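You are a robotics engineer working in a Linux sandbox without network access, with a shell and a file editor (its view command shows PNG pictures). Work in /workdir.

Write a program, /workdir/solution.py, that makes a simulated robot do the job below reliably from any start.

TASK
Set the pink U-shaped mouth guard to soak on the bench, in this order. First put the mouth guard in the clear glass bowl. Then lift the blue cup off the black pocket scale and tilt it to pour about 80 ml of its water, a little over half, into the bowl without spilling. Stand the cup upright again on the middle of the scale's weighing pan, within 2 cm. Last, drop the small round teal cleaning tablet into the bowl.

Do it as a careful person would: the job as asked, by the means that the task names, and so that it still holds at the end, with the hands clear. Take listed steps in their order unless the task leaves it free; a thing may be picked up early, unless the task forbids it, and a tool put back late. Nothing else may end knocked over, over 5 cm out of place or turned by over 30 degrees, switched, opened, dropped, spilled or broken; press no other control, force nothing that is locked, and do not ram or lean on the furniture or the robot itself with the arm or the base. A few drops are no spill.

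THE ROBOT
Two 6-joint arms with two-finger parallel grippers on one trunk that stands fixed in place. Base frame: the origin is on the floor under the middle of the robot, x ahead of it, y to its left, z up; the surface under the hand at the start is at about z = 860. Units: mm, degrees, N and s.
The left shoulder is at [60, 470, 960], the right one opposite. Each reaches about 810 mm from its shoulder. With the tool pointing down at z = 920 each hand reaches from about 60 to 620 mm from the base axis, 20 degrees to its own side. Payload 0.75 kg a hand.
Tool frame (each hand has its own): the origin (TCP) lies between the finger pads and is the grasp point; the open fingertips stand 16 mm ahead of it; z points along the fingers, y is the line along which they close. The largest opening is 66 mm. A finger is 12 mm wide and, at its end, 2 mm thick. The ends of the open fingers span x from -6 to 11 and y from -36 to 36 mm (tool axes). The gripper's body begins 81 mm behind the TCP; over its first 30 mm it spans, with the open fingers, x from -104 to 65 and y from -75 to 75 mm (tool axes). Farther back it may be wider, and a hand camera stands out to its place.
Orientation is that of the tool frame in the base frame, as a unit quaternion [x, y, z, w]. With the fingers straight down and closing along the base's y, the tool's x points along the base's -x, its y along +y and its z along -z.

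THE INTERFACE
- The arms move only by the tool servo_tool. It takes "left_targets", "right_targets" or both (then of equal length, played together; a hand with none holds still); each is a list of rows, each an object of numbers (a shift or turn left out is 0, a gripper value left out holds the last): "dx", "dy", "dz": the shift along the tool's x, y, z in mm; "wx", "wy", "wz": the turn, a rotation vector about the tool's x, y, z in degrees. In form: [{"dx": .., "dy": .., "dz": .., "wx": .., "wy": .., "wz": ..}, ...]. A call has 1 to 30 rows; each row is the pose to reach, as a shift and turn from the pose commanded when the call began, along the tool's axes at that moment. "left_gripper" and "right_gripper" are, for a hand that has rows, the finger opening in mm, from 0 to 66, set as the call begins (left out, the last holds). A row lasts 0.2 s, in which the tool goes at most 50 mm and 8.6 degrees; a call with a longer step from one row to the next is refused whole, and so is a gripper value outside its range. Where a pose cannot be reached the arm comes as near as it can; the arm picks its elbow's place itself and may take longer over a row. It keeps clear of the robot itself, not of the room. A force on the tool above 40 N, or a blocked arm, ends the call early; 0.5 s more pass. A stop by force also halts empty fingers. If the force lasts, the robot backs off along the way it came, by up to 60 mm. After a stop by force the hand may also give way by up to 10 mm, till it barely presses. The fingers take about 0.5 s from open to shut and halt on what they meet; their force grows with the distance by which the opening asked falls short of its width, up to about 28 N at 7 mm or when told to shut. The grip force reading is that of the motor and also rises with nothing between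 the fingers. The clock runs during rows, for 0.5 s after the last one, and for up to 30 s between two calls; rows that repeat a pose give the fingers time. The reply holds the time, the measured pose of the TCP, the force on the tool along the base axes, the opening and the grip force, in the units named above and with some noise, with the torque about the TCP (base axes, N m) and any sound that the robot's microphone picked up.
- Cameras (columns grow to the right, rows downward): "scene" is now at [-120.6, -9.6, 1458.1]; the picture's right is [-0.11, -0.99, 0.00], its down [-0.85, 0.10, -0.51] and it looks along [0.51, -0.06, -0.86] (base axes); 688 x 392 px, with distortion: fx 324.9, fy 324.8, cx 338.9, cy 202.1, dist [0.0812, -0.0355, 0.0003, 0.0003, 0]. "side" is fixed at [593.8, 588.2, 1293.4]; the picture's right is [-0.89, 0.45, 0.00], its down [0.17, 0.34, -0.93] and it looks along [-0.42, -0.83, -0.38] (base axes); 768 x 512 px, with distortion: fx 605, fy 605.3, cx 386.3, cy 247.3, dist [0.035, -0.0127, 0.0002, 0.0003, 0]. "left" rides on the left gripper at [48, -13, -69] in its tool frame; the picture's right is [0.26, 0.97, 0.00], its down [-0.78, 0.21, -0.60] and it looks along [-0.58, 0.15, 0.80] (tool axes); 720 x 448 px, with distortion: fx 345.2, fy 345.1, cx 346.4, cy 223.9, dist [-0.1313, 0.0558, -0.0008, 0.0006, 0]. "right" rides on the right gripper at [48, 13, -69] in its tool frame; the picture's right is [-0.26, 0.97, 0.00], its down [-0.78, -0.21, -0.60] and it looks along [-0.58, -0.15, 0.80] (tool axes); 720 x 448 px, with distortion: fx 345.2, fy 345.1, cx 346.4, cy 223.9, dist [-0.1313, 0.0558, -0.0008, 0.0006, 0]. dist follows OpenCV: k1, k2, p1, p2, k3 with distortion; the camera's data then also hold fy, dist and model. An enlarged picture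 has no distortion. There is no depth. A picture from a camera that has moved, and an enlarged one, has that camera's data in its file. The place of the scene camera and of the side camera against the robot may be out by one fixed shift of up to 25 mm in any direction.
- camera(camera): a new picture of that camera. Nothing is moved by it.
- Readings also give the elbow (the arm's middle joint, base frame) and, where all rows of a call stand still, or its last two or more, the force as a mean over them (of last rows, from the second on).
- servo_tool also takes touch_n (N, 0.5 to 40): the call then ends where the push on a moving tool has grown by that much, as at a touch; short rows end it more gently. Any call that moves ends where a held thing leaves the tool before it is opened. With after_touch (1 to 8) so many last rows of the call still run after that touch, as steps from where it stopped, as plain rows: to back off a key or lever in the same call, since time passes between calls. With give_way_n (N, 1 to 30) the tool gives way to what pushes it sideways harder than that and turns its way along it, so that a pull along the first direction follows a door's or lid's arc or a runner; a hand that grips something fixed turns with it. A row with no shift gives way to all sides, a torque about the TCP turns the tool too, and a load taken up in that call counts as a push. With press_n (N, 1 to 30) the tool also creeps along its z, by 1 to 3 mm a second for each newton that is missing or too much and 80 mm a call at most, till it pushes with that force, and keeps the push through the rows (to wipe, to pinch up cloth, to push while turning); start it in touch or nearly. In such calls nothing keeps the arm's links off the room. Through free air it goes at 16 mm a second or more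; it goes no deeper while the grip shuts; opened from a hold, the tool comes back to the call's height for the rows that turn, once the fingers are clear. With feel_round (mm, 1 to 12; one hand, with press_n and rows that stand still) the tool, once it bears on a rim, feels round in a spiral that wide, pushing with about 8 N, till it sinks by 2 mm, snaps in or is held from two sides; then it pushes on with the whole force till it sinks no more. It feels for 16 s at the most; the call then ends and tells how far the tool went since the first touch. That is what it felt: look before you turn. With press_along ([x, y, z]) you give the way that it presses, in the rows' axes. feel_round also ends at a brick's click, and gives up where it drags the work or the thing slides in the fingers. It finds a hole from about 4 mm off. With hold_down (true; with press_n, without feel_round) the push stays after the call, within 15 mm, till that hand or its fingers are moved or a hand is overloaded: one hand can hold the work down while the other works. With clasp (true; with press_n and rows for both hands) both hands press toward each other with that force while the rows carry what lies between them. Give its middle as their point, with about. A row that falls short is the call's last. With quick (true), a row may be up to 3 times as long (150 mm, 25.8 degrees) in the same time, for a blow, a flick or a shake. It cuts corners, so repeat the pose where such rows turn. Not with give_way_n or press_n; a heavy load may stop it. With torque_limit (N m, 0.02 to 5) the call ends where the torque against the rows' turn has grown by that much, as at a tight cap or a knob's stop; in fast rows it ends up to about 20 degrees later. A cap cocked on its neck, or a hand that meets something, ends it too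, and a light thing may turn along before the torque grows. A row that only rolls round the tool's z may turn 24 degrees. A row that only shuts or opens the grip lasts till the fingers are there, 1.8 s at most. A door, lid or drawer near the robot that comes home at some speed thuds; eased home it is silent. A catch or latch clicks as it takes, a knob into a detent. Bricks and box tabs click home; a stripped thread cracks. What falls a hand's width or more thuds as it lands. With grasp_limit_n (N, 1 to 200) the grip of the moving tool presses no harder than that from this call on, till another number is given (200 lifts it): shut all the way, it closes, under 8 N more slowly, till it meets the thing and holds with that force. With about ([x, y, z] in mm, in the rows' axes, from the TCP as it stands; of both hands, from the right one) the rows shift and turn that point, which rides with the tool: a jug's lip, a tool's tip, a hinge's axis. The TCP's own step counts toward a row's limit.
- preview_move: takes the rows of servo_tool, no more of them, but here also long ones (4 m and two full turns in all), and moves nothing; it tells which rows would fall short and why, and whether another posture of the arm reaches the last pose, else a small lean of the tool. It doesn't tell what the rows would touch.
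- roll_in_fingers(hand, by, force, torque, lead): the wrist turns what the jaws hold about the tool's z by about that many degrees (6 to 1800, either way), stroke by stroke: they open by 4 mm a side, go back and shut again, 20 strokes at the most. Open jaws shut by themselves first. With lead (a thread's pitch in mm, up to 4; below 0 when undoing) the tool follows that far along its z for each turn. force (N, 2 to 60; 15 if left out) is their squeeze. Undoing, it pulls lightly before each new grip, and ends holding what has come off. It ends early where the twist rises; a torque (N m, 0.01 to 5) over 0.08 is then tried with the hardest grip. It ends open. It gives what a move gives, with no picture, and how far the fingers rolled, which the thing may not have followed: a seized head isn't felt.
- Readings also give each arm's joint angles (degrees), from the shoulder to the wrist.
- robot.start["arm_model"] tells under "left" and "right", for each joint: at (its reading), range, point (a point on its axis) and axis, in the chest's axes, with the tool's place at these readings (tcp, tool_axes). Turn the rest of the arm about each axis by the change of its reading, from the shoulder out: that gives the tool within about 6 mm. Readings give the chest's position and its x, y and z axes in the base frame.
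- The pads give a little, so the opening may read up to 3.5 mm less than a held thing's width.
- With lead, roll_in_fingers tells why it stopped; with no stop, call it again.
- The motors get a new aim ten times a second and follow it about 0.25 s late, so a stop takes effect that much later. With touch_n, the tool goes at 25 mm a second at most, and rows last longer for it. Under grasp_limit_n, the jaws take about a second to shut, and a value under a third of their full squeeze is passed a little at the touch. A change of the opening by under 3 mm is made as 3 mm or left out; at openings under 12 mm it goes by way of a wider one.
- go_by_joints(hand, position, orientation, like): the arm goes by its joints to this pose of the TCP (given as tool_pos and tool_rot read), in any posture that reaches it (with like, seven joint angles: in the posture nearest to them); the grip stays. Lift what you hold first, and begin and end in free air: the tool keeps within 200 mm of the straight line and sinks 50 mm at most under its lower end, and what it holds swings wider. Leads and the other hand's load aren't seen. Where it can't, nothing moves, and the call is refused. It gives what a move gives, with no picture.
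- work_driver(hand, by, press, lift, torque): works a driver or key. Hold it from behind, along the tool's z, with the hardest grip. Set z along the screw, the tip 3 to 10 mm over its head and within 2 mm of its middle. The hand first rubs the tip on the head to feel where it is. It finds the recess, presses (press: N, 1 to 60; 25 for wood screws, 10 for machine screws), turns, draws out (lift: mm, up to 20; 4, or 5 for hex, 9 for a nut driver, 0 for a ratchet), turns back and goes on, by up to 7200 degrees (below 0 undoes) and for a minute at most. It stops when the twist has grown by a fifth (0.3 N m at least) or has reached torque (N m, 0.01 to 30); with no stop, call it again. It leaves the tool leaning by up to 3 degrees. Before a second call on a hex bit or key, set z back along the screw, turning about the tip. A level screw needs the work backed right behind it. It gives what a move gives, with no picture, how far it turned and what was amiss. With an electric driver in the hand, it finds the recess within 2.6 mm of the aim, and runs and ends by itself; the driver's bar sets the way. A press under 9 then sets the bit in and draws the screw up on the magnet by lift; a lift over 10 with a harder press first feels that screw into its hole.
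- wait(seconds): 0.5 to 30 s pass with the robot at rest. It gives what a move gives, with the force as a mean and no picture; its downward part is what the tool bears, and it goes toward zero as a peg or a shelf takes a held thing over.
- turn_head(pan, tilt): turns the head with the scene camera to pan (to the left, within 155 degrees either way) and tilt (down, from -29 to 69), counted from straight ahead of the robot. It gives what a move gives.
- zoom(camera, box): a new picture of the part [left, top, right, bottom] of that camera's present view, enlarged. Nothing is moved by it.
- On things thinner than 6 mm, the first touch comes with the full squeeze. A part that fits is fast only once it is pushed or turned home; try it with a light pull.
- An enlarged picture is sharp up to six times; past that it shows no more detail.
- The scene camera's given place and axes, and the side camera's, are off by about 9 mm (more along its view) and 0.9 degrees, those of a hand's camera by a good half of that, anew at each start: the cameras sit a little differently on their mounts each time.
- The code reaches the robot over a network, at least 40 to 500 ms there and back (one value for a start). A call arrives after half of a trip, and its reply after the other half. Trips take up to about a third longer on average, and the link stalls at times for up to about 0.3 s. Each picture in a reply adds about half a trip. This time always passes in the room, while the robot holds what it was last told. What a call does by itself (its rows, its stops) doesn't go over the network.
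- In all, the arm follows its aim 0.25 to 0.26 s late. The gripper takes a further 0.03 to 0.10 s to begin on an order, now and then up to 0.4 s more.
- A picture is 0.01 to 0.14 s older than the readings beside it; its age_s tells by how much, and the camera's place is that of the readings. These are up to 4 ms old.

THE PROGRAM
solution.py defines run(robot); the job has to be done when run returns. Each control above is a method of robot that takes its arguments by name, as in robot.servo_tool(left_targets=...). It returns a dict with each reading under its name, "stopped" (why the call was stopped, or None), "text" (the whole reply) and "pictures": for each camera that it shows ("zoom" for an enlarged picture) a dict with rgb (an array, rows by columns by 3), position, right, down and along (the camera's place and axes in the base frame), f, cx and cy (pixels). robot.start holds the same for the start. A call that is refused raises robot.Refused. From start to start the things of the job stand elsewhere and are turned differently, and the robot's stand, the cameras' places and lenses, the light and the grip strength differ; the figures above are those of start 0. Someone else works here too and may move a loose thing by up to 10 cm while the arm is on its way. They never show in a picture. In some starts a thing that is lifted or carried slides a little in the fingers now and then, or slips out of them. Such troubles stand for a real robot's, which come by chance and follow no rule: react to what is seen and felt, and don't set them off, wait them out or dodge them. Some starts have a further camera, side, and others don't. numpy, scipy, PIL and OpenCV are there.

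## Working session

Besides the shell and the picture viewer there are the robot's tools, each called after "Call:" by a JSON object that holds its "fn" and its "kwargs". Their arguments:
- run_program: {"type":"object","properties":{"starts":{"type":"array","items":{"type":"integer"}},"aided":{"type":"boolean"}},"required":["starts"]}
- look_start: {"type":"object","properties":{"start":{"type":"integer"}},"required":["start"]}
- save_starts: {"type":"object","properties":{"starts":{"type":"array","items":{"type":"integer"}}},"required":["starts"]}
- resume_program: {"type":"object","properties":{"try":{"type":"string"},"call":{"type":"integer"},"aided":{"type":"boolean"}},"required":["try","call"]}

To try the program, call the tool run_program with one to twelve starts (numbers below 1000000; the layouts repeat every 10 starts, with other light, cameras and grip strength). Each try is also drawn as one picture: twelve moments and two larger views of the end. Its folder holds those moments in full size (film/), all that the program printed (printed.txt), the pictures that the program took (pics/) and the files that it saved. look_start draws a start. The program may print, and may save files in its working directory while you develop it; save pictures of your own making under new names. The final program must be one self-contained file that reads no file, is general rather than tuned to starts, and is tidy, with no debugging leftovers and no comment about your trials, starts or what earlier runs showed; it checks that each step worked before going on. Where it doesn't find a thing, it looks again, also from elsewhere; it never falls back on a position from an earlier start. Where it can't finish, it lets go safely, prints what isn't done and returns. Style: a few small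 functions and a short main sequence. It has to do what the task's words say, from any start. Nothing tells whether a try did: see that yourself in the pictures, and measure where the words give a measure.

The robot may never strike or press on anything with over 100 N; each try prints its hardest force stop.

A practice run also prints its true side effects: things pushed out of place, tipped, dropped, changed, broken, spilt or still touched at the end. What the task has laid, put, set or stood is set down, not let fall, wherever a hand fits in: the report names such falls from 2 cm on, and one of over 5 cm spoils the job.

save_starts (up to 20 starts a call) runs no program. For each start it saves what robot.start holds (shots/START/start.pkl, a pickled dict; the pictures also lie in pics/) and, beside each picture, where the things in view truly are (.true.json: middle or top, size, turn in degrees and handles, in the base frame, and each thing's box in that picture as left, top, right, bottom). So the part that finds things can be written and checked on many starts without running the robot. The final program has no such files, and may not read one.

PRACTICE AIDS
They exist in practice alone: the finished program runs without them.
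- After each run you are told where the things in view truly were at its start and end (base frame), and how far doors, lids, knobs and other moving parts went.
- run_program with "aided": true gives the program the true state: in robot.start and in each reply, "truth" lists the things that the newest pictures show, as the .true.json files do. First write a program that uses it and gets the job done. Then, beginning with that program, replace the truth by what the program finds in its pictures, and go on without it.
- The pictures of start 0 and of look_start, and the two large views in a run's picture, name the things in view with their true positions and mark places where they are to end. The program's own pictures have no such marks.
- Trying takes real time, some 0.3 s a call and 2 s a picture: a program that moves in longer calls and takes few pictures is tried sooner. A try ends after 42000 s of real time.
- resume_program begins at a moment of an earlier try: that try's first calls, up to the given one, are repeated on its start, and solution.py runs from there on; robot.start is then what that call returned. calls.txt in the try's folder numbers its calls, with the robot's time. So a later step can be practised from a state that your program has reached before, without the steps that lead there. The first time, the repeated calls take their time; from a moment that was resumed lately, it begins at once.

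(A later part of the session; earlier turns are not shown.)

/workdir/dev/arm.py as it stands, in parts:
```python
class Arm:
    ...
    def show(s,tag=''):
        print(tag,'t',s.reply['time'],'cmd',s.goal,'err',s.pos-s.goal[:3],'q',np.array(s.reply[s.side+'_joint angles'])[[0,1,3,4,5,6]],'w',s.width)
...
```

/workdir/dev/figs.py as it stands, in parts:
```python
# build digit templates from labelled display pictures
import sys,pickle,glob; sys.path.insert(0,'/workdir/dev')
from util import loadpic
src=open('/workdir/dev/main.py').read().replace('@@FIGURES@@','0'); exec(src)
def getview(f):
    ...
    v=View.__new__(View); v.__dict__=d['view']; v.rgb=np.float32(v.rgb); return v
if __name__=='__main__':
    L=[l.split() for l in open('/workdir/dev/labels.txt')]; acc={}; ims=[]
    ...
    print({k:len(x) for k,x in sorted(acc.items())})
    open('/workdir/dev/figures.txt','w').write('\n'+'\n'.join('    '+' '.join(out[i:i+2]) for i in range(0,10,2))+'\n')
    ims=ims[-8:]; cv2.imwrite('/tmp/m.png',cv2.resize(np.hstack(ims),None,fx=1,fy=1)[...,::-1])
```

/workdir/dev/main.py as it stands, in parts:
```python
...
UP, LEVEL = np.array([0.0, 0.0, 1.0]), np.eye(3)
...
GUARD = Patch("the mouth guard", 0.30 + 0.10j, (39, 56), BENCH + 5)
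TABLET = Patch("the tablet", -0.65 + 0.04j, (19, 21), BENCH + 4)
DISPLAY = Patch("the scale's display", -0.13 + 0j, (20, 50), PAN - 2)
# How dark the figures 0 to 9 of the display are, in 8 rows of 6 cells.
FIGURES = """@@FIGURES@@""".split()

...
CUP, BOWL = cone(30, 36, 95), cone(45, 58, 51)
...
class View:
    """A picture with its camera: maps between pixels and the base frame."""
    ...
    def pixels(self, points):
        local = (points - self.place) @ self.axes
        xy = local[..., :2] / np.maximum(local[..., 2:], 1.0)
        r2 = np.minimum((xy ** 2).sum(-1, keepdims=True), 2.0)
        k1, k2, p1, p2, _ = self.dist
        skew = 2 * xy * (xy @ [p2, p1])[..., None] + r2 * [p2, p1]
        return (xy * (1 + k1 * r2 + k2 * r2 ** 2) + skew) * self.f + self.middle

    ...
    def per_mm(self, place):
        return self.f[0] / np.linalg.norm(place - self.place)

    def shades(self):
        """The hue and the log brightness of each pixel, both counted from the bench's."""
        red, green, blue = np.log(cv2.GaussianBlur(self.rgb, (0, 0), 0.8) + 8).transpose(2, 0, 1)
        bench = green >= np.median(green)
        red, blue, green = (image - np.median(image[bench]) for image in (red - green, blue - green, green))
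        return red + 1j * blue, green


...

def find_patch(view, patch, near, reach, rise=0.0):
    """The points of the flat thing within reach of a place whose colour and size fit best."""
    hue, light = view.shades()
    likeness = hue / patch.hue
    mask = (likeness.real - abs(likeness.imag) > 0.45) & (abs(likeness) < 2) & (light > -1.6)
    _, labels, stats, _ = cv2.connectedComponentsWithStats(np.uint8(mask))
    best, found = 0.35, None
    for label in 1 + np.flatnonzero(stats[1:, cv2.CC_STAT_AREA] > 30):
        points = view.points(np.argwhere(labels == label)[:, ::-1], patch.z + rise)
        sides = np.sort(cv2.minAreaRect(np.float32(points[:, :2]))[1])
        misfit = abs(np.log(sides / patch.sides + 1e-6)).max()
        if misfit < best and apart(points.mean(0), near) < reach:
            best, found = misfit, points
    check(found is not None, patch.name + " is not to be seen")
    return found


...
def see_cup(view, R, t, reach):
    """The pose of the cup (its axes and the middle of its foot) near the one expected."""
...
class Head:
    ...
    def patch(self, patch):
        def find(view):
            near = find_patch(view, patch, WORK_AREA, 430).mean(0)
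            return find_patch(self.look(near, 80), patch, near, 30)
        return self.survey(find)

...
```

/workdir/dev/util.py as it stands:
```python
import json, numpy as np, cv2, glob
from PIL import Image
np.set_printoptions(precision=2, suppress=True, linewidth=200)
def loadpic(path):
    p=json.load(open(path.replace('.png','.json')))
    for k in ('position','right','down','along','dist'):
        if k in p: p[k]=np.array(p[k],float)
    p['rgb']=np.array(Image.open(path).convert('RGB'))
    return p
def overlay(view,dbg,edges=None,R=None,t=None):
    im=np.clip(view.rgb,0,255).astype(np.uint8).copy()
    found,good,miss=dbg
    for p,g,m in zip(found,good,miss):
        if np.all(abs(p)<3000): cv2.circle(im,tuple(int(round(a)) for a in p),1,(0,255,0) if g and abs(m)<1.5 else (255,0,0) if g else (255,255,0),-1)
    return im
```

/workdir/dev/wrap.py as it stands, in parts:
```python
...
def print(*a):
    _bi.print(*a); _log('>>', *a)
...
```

```bash
cd /workdir && cat runs/012_start2/log.txt | cut -c1-170
```

```text
  #0 fit __init__ [ 275.3   82.4 1118.9] axis [ -0.6   0.6 -57.3] q 0.97
  #0 fit __init__ [ 313.9 -174.1 1118.1] axis [ -1.1  -0.8 -57.3] q 1.00
      true g [ 246. -172.  865.] tilt 0 #1
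      true b [ 393. -142.  885.] tilt 0 #1
      true c [376. 159. 927.] tilt 0 #1
      true p [376. 159. 879.] tilt  #1
      true t [ 316. -249.  864.] tilt 0 #1
  #5 patch scale' [554.9 344.3 877. ] [19.9 50.5]
  #9 patch scale' [328.9 164.1 877. ] [24.  47.1]
  #10 patch scale' [328.6 166.5 877. ] [21.7 51.6]
  #11 fit see_cup [392.3 149.9 885.3] axis [-1.9 -0.1 57.3] q 0.82
  #14 fit see_bowl [ 410.7 -156.6  851.3] axis [-1.5 -1.2 57.3] q 0.79
  #15 fit see_bowl [ 404.7 -155.7  857.1] axis [-1.9  0.2 57.3] q 0.64
  #17 patch mouth  [ 249.2 -180.1  865. ] [39.2 57.5]
  #18 patch mouth  [ 248.7 -180.7  865. ] [42.6 58.1]
#19 r pinch pos [ 241.8 -176.3 1010.9] att [90.  29.9] lag [1.2 6.1 4.1] w 40.0 F [ -8. -13.  -5.]
  #20 patch mouth  [ 256.8 -160.6  865. ] [37.9 57.5]
#21 r pinch pos [ 252.5 -144.9  960.3] att [90.  29.9] lag [-0.5  1.1 -1.2] w 40.0 F [2. 2. 7.]
  #22 patch mouth  [ 250.8 -160.   865. ] [38.4 57.3]
#23 r pinch pos [ 245.8 -148.1  923.6] att [90.  29.9] lag [-0.7  0.2 -1.8] w 40.0 F [2. 2. 8.]
  #24 patch mouth  [ 247.7 -159.2  865. ] [39.3 59. ]
#25 r pinch pos [ 241.8 -148.5  899.9] att [90.  29.9] lag [-0.1  0.6 -0.7] w 40.0 F [1. 3. 7.]
  #26 patch mouth  [ 245.6 -159.1  865. ] [40.  60.2]
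#27 r pinch pos [ 240.3 -147.7  893.5] att [90.  29.9] lag [-0.1  0.4 -1.2] w 40.0 F [3. 3. 6.]
  #28 patch mouth  [ 244.5 -159.   865. ] [40.3 60.4]
   STOPPED stopped in row 12 (right hand): the force on the tool changed by as much as was asked; the commanded pose now 
#29 r pinch pos [ 240.9 -147.5  874.9] att [90.  29.9] lag [0. 0. 0.] w 40.4 F [ 0. -0.  4.]
#30 r pinch pos [ 240.1 -147.2  874.8] att [90.  29.9] lag [ 0.8 -0.3  0.1] w 14.0 F [-1. -1. -0.]
      true g [ 243. -171.  977.] tilt 2 #31
#31 r pinch pos [ 239.1 -148.2  987.5] att [90.  29.9] lag [ 1.8  0.7 12.4] w 13.2 F [ -1.   0. -10.]
      true g [ 389. -170. 1008.] tilt 3 #33
#33 r let_go_in_bowl pos [ 402.  -155.6 1017.9] att [90. 90.] lag [ 2.7 -0.1 -0.8] w 13.2 F [-17. -15.  -8.]
  #34 fit see_bowl [ 403.7 -138.5  856.5] axis [-0.8  0.2 57.3] q 0.42
      true g [ 392. -156.  983.] tilt 4 #35
#35 r let_go_in_bowl pos [ 404.7 -141.3  992.4] att [90. 90.] lag [ 1.7  2.8 -1.7] w 13.2 F [-16. -15.  -6.]
  #36 fit see_bowl [ 402.4 -137.5  855.9] axis [-1.4  0.2 57.3] q 0.38
      true g [ 403. -141.  927.] tilt 3 #38
#38 r let_go_in_bowl pos [ 414.9 -125.2  937. ] att [90. 90.] lag [-1.3 -0.8 -6.6] w 13.2 F [6. 3. 7.]
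      true g [ 400. -143.  891.] tilt 3 #39
#39 r let_go_in_bowl pos [ 411.9 -127.6  900.2] att [90. 90.] lag [-1.2 -2.  -6.9] w 13.2 F [4. 2. 7.]
      true g [ 400. -144.  873.] tilt 3 #40
#40 r let_go_in_bowl pos [ 411.8 -128.3  882.6] att [90. 90.] lag [-0.9 -2.4 -7.6] w 13.2 F [4. 3. 8.]
      true g [ 404. -144.  871.] tilt 1 #41
      true b [ 399. -141.  886.] tilt 1 #41
#41 r let_go_in_bowl pos [ 411.3 -128.4  881.2] att [90. 90.] lag [-0.4 -2.3 -6.2] w 25.2 F [5. 4. 8.]
      true g [ 400. -145.  870.] tilt 0 #42
#42 r let_go_in_bowl pos [ 408.  -131.4  930.3] att [90. 90.] lag [ 2.9  0.7 19.7] w 25.2 F [-2. -1. -9.]
#43 r let_go_in_bowl pos [ 410.5 -129.  1025.9] att [90. 90.] lag [ 0.4 -1.7 14.1] w 25.2 F [ -6.  -6. -10.]
#44 r clear pos [ 392.5 -145.2 1047.3] att [90. 90.] lag [-3.5 -4.7 12.7] w 25.2 F [18. 19.  7.]
  #46 fit see_bowl [ 411.9 -155.6  855.3] axis [-1.2 -0.1 57.3] q 0.78
  #47 fit see_bowl [ 407.7 -154.8  859. ] axis [-1.1 -0.  57.3] q 0.65
  #49 patch mouth  [ 419.5 -161.   865. ] [41.1 59.1]
  #50 patch mouth  [ 419.2 -161.6  865. ] [42.7 59.5]
  #51 patch scale' [547.7 340.  877. ] [21.1 50.4]
  #55 patch scale' [324.2 161.6 877. ] [23.5 46.1]
  #56 patch scale' [324.  164.3 877. ] [21.6 51.2]
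  #57 fit see_cup [391.9 150.  879.4] axis [-2.  -0.2 57.3] q 0.85
  #60 fit see_bowl [ 413.  -156.   853.9] axis [-1.2 -0.7 57.3] q 0.74
  #61 fit see_bowl [ 408.1 -155.1  858.5] axis [-0.9 -0.1 57.3] q 0.63
#62 l __init__ pos [ 348.6  242.3 1042.5] att [90.  0.] lag [-0.6 -2.5  6.9] w 66.0 F [-10.   8.  -4.]
#63 l __init__ pos [348.8 239.7 921.8] att [35.  0.] lag [-0.8  0.1  2.6] w 66.0 F [ 0. -3.  7.]
#64 l __init__ pos [349.1 240.  921.1] att [ 35. -15.] lag [-1.1 -0.2  3.3] w 66.0 F [ 0. -3.  4.]
  #65 fit see_cup [407.7 115.9 906. ] axis [-1.  -0.9 57.3] q 0.59
      true c [381. 153. 927.] tilt 0 #66
#66 l __init__ pos [373.3 185.8 949. ] att [35.4  1.5] lag [ 1.4 -2.6  8.3] w 66.0 F [-10.   8.   0.]
  #67 fit see_cup [384.1 144.8 884.4] axis [-1.6 -0.1 57.3] q 0.74
#68 l __init__ pos [362.9 191.7 927.6] att [34.4  1.8] lag [-2.   1.2  3.1] w 66.0 F [ 0. -3.  6.]
  #69 fit see_cup [386.7 141.6 887.7] axis [-2.6  1.6 57.2] q 0.82
#70 l __init__ pos [364.  185.4 913.7] att [34.4  1.8] lag [ 1.6 -3.6  8. ] w 66.0 F [-9.  7.  3.]
  #71 fit see_cup [386.9 142.1 888.1] axis [-2.7  1.7 57.2] q 0.71
#72 l __init__ pos [372.4 169.9 914.1] att [34.4  1.8] lag [ 2.3 -3.4  8. ] w 66.0 F [-10.   8.   2.]
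  #73 fit see_cup [387.  143.6 888.7] axis [-2.6  1.7 57.2] q 0.63
#74 l __init__ pos [381.3 157.7 910.7] att [34.4  1.8] lag [ 0.7 -3.3  8. ] w 66.0 F [-10.   7.   2.]
#75 l __init__ pos [384.9 144.4 908.6] att [34.4  1.8] lag [ 1.9 -3.5  8.1] w 66.0 F [-8.  8.  3.]
#76 l __init__ pos [384.8 143.6 908. ] att [34.4  1.8] lag [ 2.  -2.7  8.7] w 60.4 F [-8.  6.  2.]
      true c [ 388.  145. 1049.] tilt 1 #78
#78 l lift pos [ 389.7  142.  1023.6] att [34.4  1.8] lag [-2.9 -1.1 28.1] w 60.4 F [  1.  -2. -11.]
  #80 fit see_cup [ 389.2  140.8 1002.1] axis [-0.8  1.4 57.3] q 0.46
   TEXT left hand out of reach, approached as far as the arm can: row 25 (row 25: the arm is stretched; short by 14.0 mm and 1.0 degrees)
      true c [ 327. -206. 1054.] tilt 3 #81
#81 l hover pos [ 330.4 -201.2 1026.2] att [36.6 -0.8] lag [0. 0. 0.] w 60.0 F [-6.  8. -1.]
   STOPPED stopped in row 3 (left hand): the force on the tool passed its limit at 47 N (the readings are from after the 
      true c [ 329. -194. 1009.] tilt 3 #82
#82 l stand pos [ 332.7 -190.7  981.4] att [39.8 -1.4] lag [0. 0. 0.] w 60.4 F [-16.  28.  -7.]
>> Trouble in pouring the water: the left arm was held up.
      true c [ 327. -170. 1058.] tilt 4 #83
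#83 l clear pos [ 330.9 -165.5 1030.4] att [39.8 -1.4] lag [ 0.5  4.8 29.6] w 60.4 F [  9. -18.  -3.]
      true c [ 324.  463. 1160.] tilt 51 #84
  #85 patch scale' [550.2 338.8 877. ] [24.2 51.8]
  #89 patch scale' [324.4 161.7 877. ] [24.1 46.7]
  #90 patch scale' [324.3 164.8 877. ] [21.6 51.2]
  #91 fit see_cup [373.2 128.5 830.4] axis [-0.1 -2.2 57.3] q 0.11
  #94 patch scale' [553.4 338.2 877. ] [20.  50.8]
>> Trouble in pouring the water: the scale's display is not to be seen.
  #98 patch scale' [551.3 338.8 877. ] [23.5 51.9]
  #102 patch scale' [324.3 162.2 877. ] [23.9 47.6]
  #103 patch scale' [324.2 164.7 877. ] [21.7 51.3]
  #104 fit see_cup [373.5 129.2 828.9] axis [ 0.2 -3.2 57.2] q 0.11
  #107 patch scale' [323.7 161.7 877. ] [24.8 53.4]
  #108 patch scale' [323.5 161.6 877. ] [21.9 51.6]
  #109 fit see_cup [388.5 130.2 837.5] axis [ 0.6 -3.1 57.2] q 0.24
>> Trouble in pouring the water: the cup is not to be seen.
  #112 patch scale' [ 739.8 -223.8  877. ] [21.8 49.3]
  #113 patch scale' [ 739.7 -224.6  877. ] [20.6 46.9]
  #114 fit see_cup [ 760.  -229.   871.1] axis [-1.6  0.7 57.3] q 0.16
  #117 patch scale' [324.3 162.2 877. ] [24.  46.7]
  #118 patch scale' [324.3 164.8 877. ] [21.5 51.2]
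  #119 fit see_cup [365.7 125.8 836.4] axis [-0.  -1.2 57.3] q 0.10
  #122 patch scale' [550.9 339.  877. ] [18.8 50.7]
>> Trouble in pouring the water: the scale's display is not to be seen.
  #126 patch scale' [552.9 337.7 877. ] [23.5 53.6]
  #130 patch scale' [324.2 162.4 877. ] [24.  47.4]
  #131 patch scale' [324.1 164.7 877. ] [21.8 51.3]
  #132 fit see_cup [352.3 120.8 854.5] axis [ 0.2 -0.4 57.3] q 0.10
  #135 patch scale' [539.  299.3 877. ] [19.2 50.3]
>> Trouble in pouring the water: the scale's display is not to be seen.
  #139 patch scale' [548.  340.1 877. ] [20.3 50. ]
  #143 patch scale' [324.3 162.  877. ] [24.  46.9]
  #144 patch scale' [324.2 164.7 877. ] [21.6 51.2]
  #145 fit see_cup [375.2 128.7 826.4] axis [-0.2 -1.7 57.3] q 0.10
  #148 patch scale' [551.3 337.6 877. ] [20.8 52. ]
>> Trouble in pouring the water: the scale's display is not to be seen.
>> Not done: pouring the water, dropping the tablet in the bowl.
```

View /workdir/runs/012_start2/film.png

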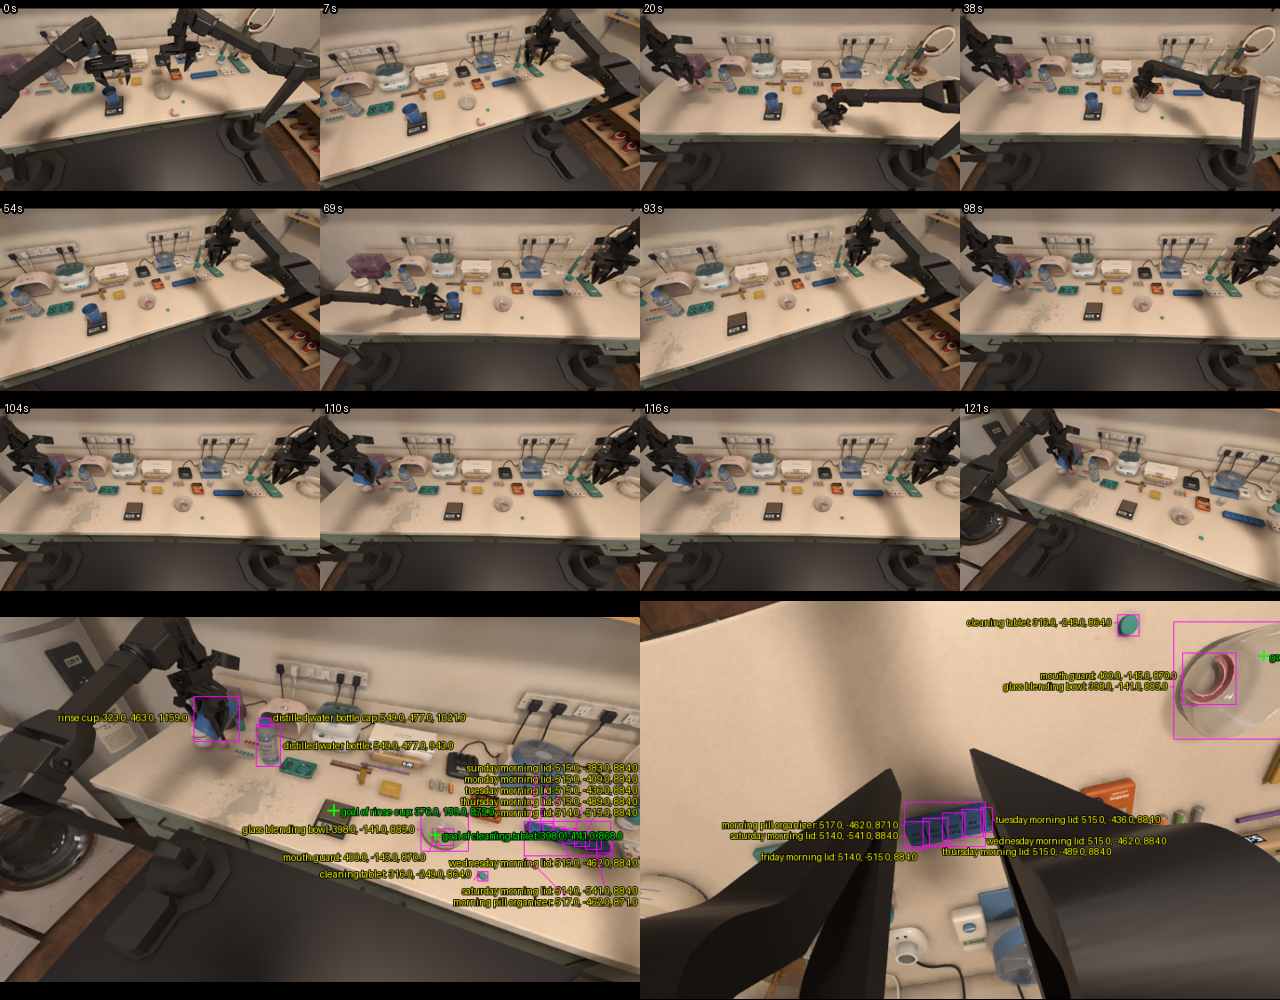

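```bash
cd /workdir && cat > dev/show.py <<'E'
# show.py cols width pkl... : recorded views with their fits
import sys,pickle; sys.path.insert(0,'/workdir/dev')
exec(open('/workdir/dev/main.py').read().replace('@@FIGURES@@',open('/workdir/dev/figures.txt').read()))
np.set_printoptions(precision=1,suppress=True,linewidth=200)
def load(f):
    d=pickle.load(open(f,'rb')); v=View.__new__(View); v.__dict__=dict(d['view']); v.rgb=np.float32(v.rgb)
    return v,d['args'],d['out']
def draw(v,f,out,im=None,col=(0,255,0)):
    im=np.uint8(v.rgb).copy() if im is None else im
    if out is None: return im
    P=None
    if 'see_cup' in f: P=CUP@out[0].T+out[1]
    if 'see_bowl' in f: P=BOWL+out
    if 'find_patch' in f: P=np.array(out)[::7] if np.ndim(out[0])==1 else None
    if P is not None:
        for p in v.pixels(P): cv2.circle(im,(int(p[0]),int(p[1])),2 if 'see' in f else 1,col,-1)
    return im
def montage(ims,cols,w,out='/tmp/m.png'):
    h=int(w*0.6); ims=[cv2.resize(i,(w,h),interpolation=cv2.INTER_AREA) for i in ims]
    while len(ims)%cols: ims.append(np.zeros((h,w,3),np.uint8))
    cv2.imwrite(out,np.vstack([np.hstack(ims[i:i+cols]) for i in range(0,len(ims),cols)])[...,::-1])
def label(im,t): cv2.putText(im,t,(5,28),0,0.9,(255,255,0),2); return im
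if __name__=='__main__':
    ims=[]
    for f in sys.argv[3:]:
        v,a,o=load(f); ims.append(label(draw(v,f,o),f.split('/')[-2][:3]+f.split('/')[-1][:4]))
    montage(ims,int(sys.argv[1]),int(sys.argv[2]))
E
cd runs/012_start2; python3 ../../dev/show.py 3 480 ./v034_see_bowl.pkl ./v036_see_bowl.pkl ./v065_see_cup.pkl ./v067_see_cup.pkl ./v069_see_cup.pkl ./v080_see_cup.pkl ./v005_find_patch.pkl ./v015_see_bowl.pkl ./v057_see_cup.pkl
```

```text
(no output)
```

View /tmp/m.png

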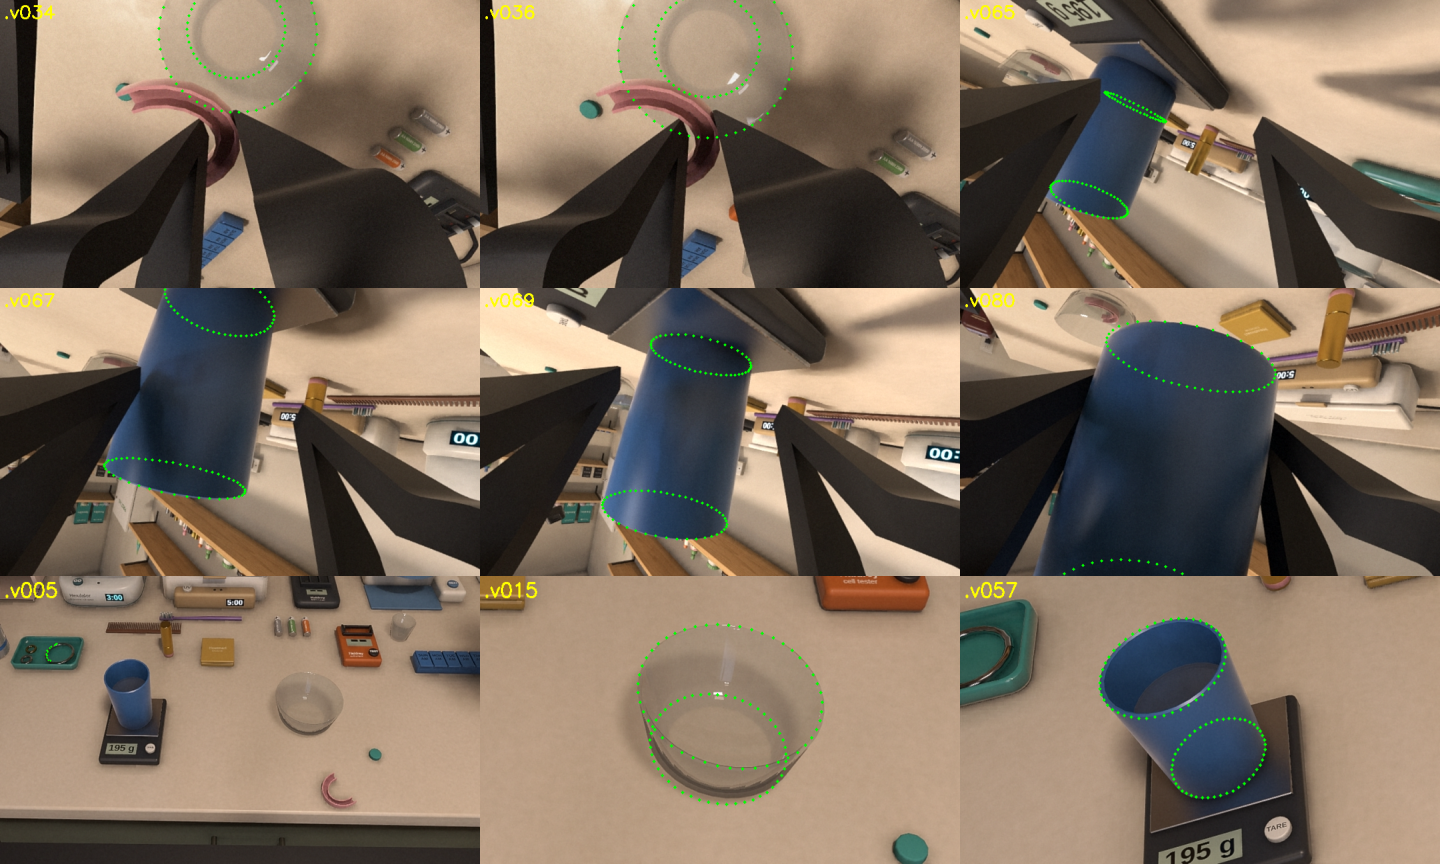

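```bash
cd /workdir && cat dev/hv.py; cat > /tmp/a.py <<'E'
import sys,glob; sys.path.insert(0,'/workdir/dev')
from show import *
from util import loadpic
import json
def cands(view,patch):
    hue, light = view.shades()
    likeness = hue / patch.hue
    mask = (likeness.real - abs(likeness.imag) > 0.45) & (abs(likeness) < 2) & (light > -1.6)
    _, labels, stats, cen = cv2.connectedComponentsWithStats(np.uint8(mask)); out=[]
    for label in 1 + np.flatnonzero(stats[1:, cv2.CC_STAT_AREA] > 30):
        points = view.points(np.argwhere(labels == label)[:, ::-1], patch.z)
        sides = np.sort(cv2.minAreaRect(np.float32(points[:, :2]))[1])
        misfit = abs(np.log(sides / patch.sides + 1e-6)).max()
        m=np.uint8(labels==label); k=int(view.per_mm(points.mean(0))*3)*2+1
        ring=cv2.dilate(m,np.ones((k,k)))>m
        c=view.points(cen[label]+np.array([[0,0],[1,0],[0,1.]]),patch.z); cell=abs(np.cross(c[1]-c[0],c[2]-c[0])[2])
        if misfit<0.45: out.append((round(misfit,2),points.mean(0)[:2].round().tolist(),'fill %.2f ring %.2f'%(len(points)*cell/np.prod(sides),np.median(light[ring]))))
    return sorted(out)
for f in ['005','009','010','017','018','049','050','112']:
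    v,a,o=load('/workdir/runs/012_start2/v%s_find_patch.pkl'%f)
    for p in (DISPLAY,GUARD,TABLET):
        c=cands(v,p)
        if c: print(f,p.name[4:9],*['%s %s %s |'%x for x in c])
E
python3 /tmp/a.py
```

```text
from util import *
from vis import *
import pickle
def handviews(run,side):
    "all hand views of a run with the mount corrected; yields name, view, tool R, tool p"
    nominal={'right':([48,13,-69.]),'left':([48,-13,-69.])}[side]
    s0=pickle.load(open('/workdir/shots/0/start.pkl','rb')); v=View(s0['pictures'][side])
    R0=Rotation.from_quat(s0[side+'_tool_rot']).as_matrix(); M=R0.T@v.axes; m=R0.T@(v.place-s0[side+'_tool_pos'])
    out=[]
    for f in sorted(glob.glob(f'/workdir/runs/{run}/pics/*_{side}.png')):
        v=View(loadpic(f)); R=v.axes@M.T; p=v.place-R@m
        if not out:
            R1,t1,q=fit(v,-v.rgb.mean(2),lambda *_:finger_edges(66),R,p,(12,8,4,2,1,.5),[.35]*3+[6]*3,5)
            mount=R1.T@v.axes,R1.T@(v.place-t1)
        v.axes=R@mount[0]; v.place=p+R@mount[1]; out.append((f[-13:-10],v,R,p))
    return out
005 scale 0.01 [555.0, 344.0] fill 0.24 ring -0.83 | 0.14 [328.0, 165.0] fill 0.97 ring -1.29 | 0.21 [749.0, -227.0] fill 0.91 ring -1.21 |
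005 mouth 0.04 [253.0, -182.0] fill 0.45 ring -0.16 |
005 table 0.09 [326.0, -265.0] fill 0.89 ring -0.16 |
009 scale 0.18 [173.0, -548.0] fill 0.50 ring -1.03 | 0.18 [329.0, 164.0] fill 0.90 ring -1.30 | 0.29 [751.0, -225.0] fill 0.83 ring -1.19 | 0.34 [542.0, -792.0] fill 0.90 ring -0.49 |
009 mouth 0.04 [254.0, -180.0] fill 0.46 ring -0.17 |
009 table 0.11 [327.0, -264.0] fill 0.90 ring -0.13 |
010 scale 0.08 [329.0, 167.0] fill 0.80 ring -1.34 |
017 scale 0.03 [548.0, 340.0] fill 0.24 ring -0.81 | 0.13 [324.0, 164.0] fill 0.96 ring -1.29 | 0.21 [741.0, -225.0] fill 0.89 ring -1.17 | 0.38 [165.0, -333.0] fill 0.25 ring -0.88 |
017 mouth 0.03 [249.0, -180.0] fill 0.45 ring -0.18 |
017 table 0.06 [322.0, -262.0] fill 0.88 ring -0.15 |
018 scale 0.16 [172.0, -231.0] fill 0.42 ring -0.94 |
018 mouth 0.09 [249.0, -181.0] fill 0.44 ring -0.19 |
018 table 0.11 [322.0, -263.0] fill 0.81 ring -0.15 |
049 scale 0.03 [548.0, 340.0] fill 0.25 ring -0.81 | 0.13 [324.0, 164.0] fill 0.97 ring -1.30 | 0.21 [741.0, -224.0] fill 0.90 ring -1.22 |
049 mouth 0.05 [420.0, -161.0] fill 0.52 ring -0.38 |
049 table 0.06 [322.0, -262.0] fill 0.88 ring -0.15 |
050 mouth 0.09 [419.0, -162.0] fill 0.51 ring -0.35 |
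112 scale 0.09 [740.0, -224.0] fill 0.97 ring -1.18 | 0.11 [550.0, 339.0] fill 0.20 ring -0.89 | 0.18 [324.0, 163.0] fill 0.89 ring -1.27 | 0.18 [538.0, 300.0] fill 0.27 ring -0.79 |
112 mouth 0.05 [419.0, -161.0] fill 0.52 ring -0.37 |
112 table 0.1 [322.0, -263.0] fill 0.90 ring -0.15 | 0.27 [740.0, 240.0] fill 0.79 ring -0.49 |
```

```bash
cd /workdir && ls runs runs/008_start2/pics | head -70 | tr '\n' ' '; cat > /tmp/b.py <<'E'
import sys,glob; sys.path.insert(0,'/workdir/dev')
from show import *
ims=[]
for f in ['065','067','069','080','057','011']:
    v,a,o=load('/workdir/runs/012_start2/v%s_see_cup.pkl'%f)
    hue,light=v.shades(); b=hue.imag-hue.real
    ims.append(cv2.applyColorMap(np.uint8(np.clip(b/2,0,1)*255),cv2.COLORMAP_JET)[...,::-1].copy())
    L=np.log(cv2.GaussianBlur(v.rgb,(0,0),.8)+8); b=L[...,2]-L[...,0]
    print(f,np.percentile(b[hue.imag-hue.real>0.7],[5,50,95]).round(2).tolist(),np.median(b-(hue.imag-hue.real)).round(2))
montage(ims,3,440)
E
python3 /tmp/b.py
```

```text
runs: 002_start0 003_start10 003_start13 003_start23 003_start3 003_start33 003_start43 004_start0 005_start3 006_start0 007_start2 008_start2 009_start20 009_start21 010_start20 011_start2 012_start2  runs/008_start2/pics: 000_left.json 000_left.png 000_right.json 000_right.png 000_scene.json 000_scene.png 000_side.json 000_side.png 005_scene.json 005_scene.png 006_zoom.json 006_zoom.png 010_left.json 010_left.png 012_left.json 012_left.png 014_left.json 014_left.png 017_left.json 017_left.png 019_left.json 019_left.png 021_left.json 021_left.png 027_left.json 027_left.png 030_zoom.json 030_zoom.png 032_zoom.json 032_zoom.png 048_zoom.json 048_zoom.png 049_zoom.json 049_zoom.png 065 [0.42, 0.57, 0.7] -0.29
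067 [0.41, 0.53, 0.68] -0.31
069 [0.42, 0.58, 0.73] -0.3
080 [0.43, 0.54, 0.7] -0.29
057 [0.42, 0.63, 0.86] -0.31
011 [0.42, 0.63, 0.86] -0.31
```

View /tmp/m.png

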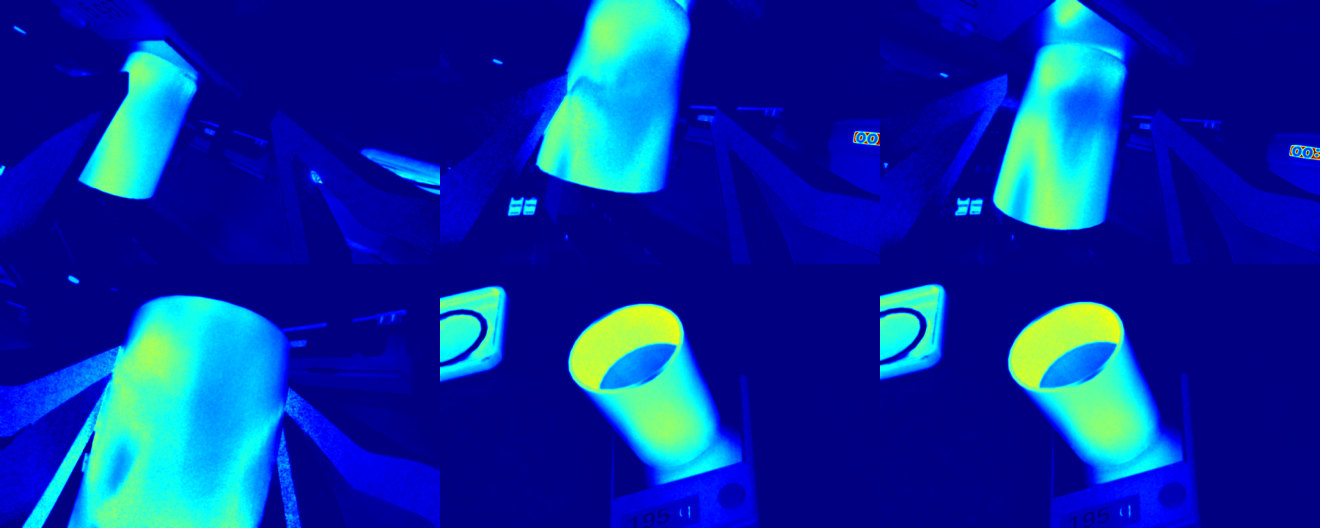

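```bash
cd /workdir && cat > /tmp/b.py <<'E'
import sys,glob; sys.path.insert(0,'/workdir/dev')
from show import *
f='/workdir/runs/012_start2/v065_see_cup.pkl'
v,a,o=load(f); print(a, v.place)
im=draw(v,f,o)
o2=see_cup(v,LEVEL,np.array([382,148,886.]),12); print(o2)
im=draw(v,f,o2,im,(255,0,0))
cv2.imwrite('/tmp/m.png',cv2.resize(im[20:380,80:400],None,fx=2,fy=2)[...,::-1])
E
python3 /tmp/b.py
```

```text
[array([[1., 0., 0.],
       [0., 1., 0.],
       [0., 0., 1.]]), array([391.9, 150. , 879.4]), 48] [291.4 297.3 925.7]
(array([[ 1., -0., -0.],
       [ 0.,  1., -0.],
       [ 0.,  0.,  1.]]), array([379.6, 147. , 889.3]))
```

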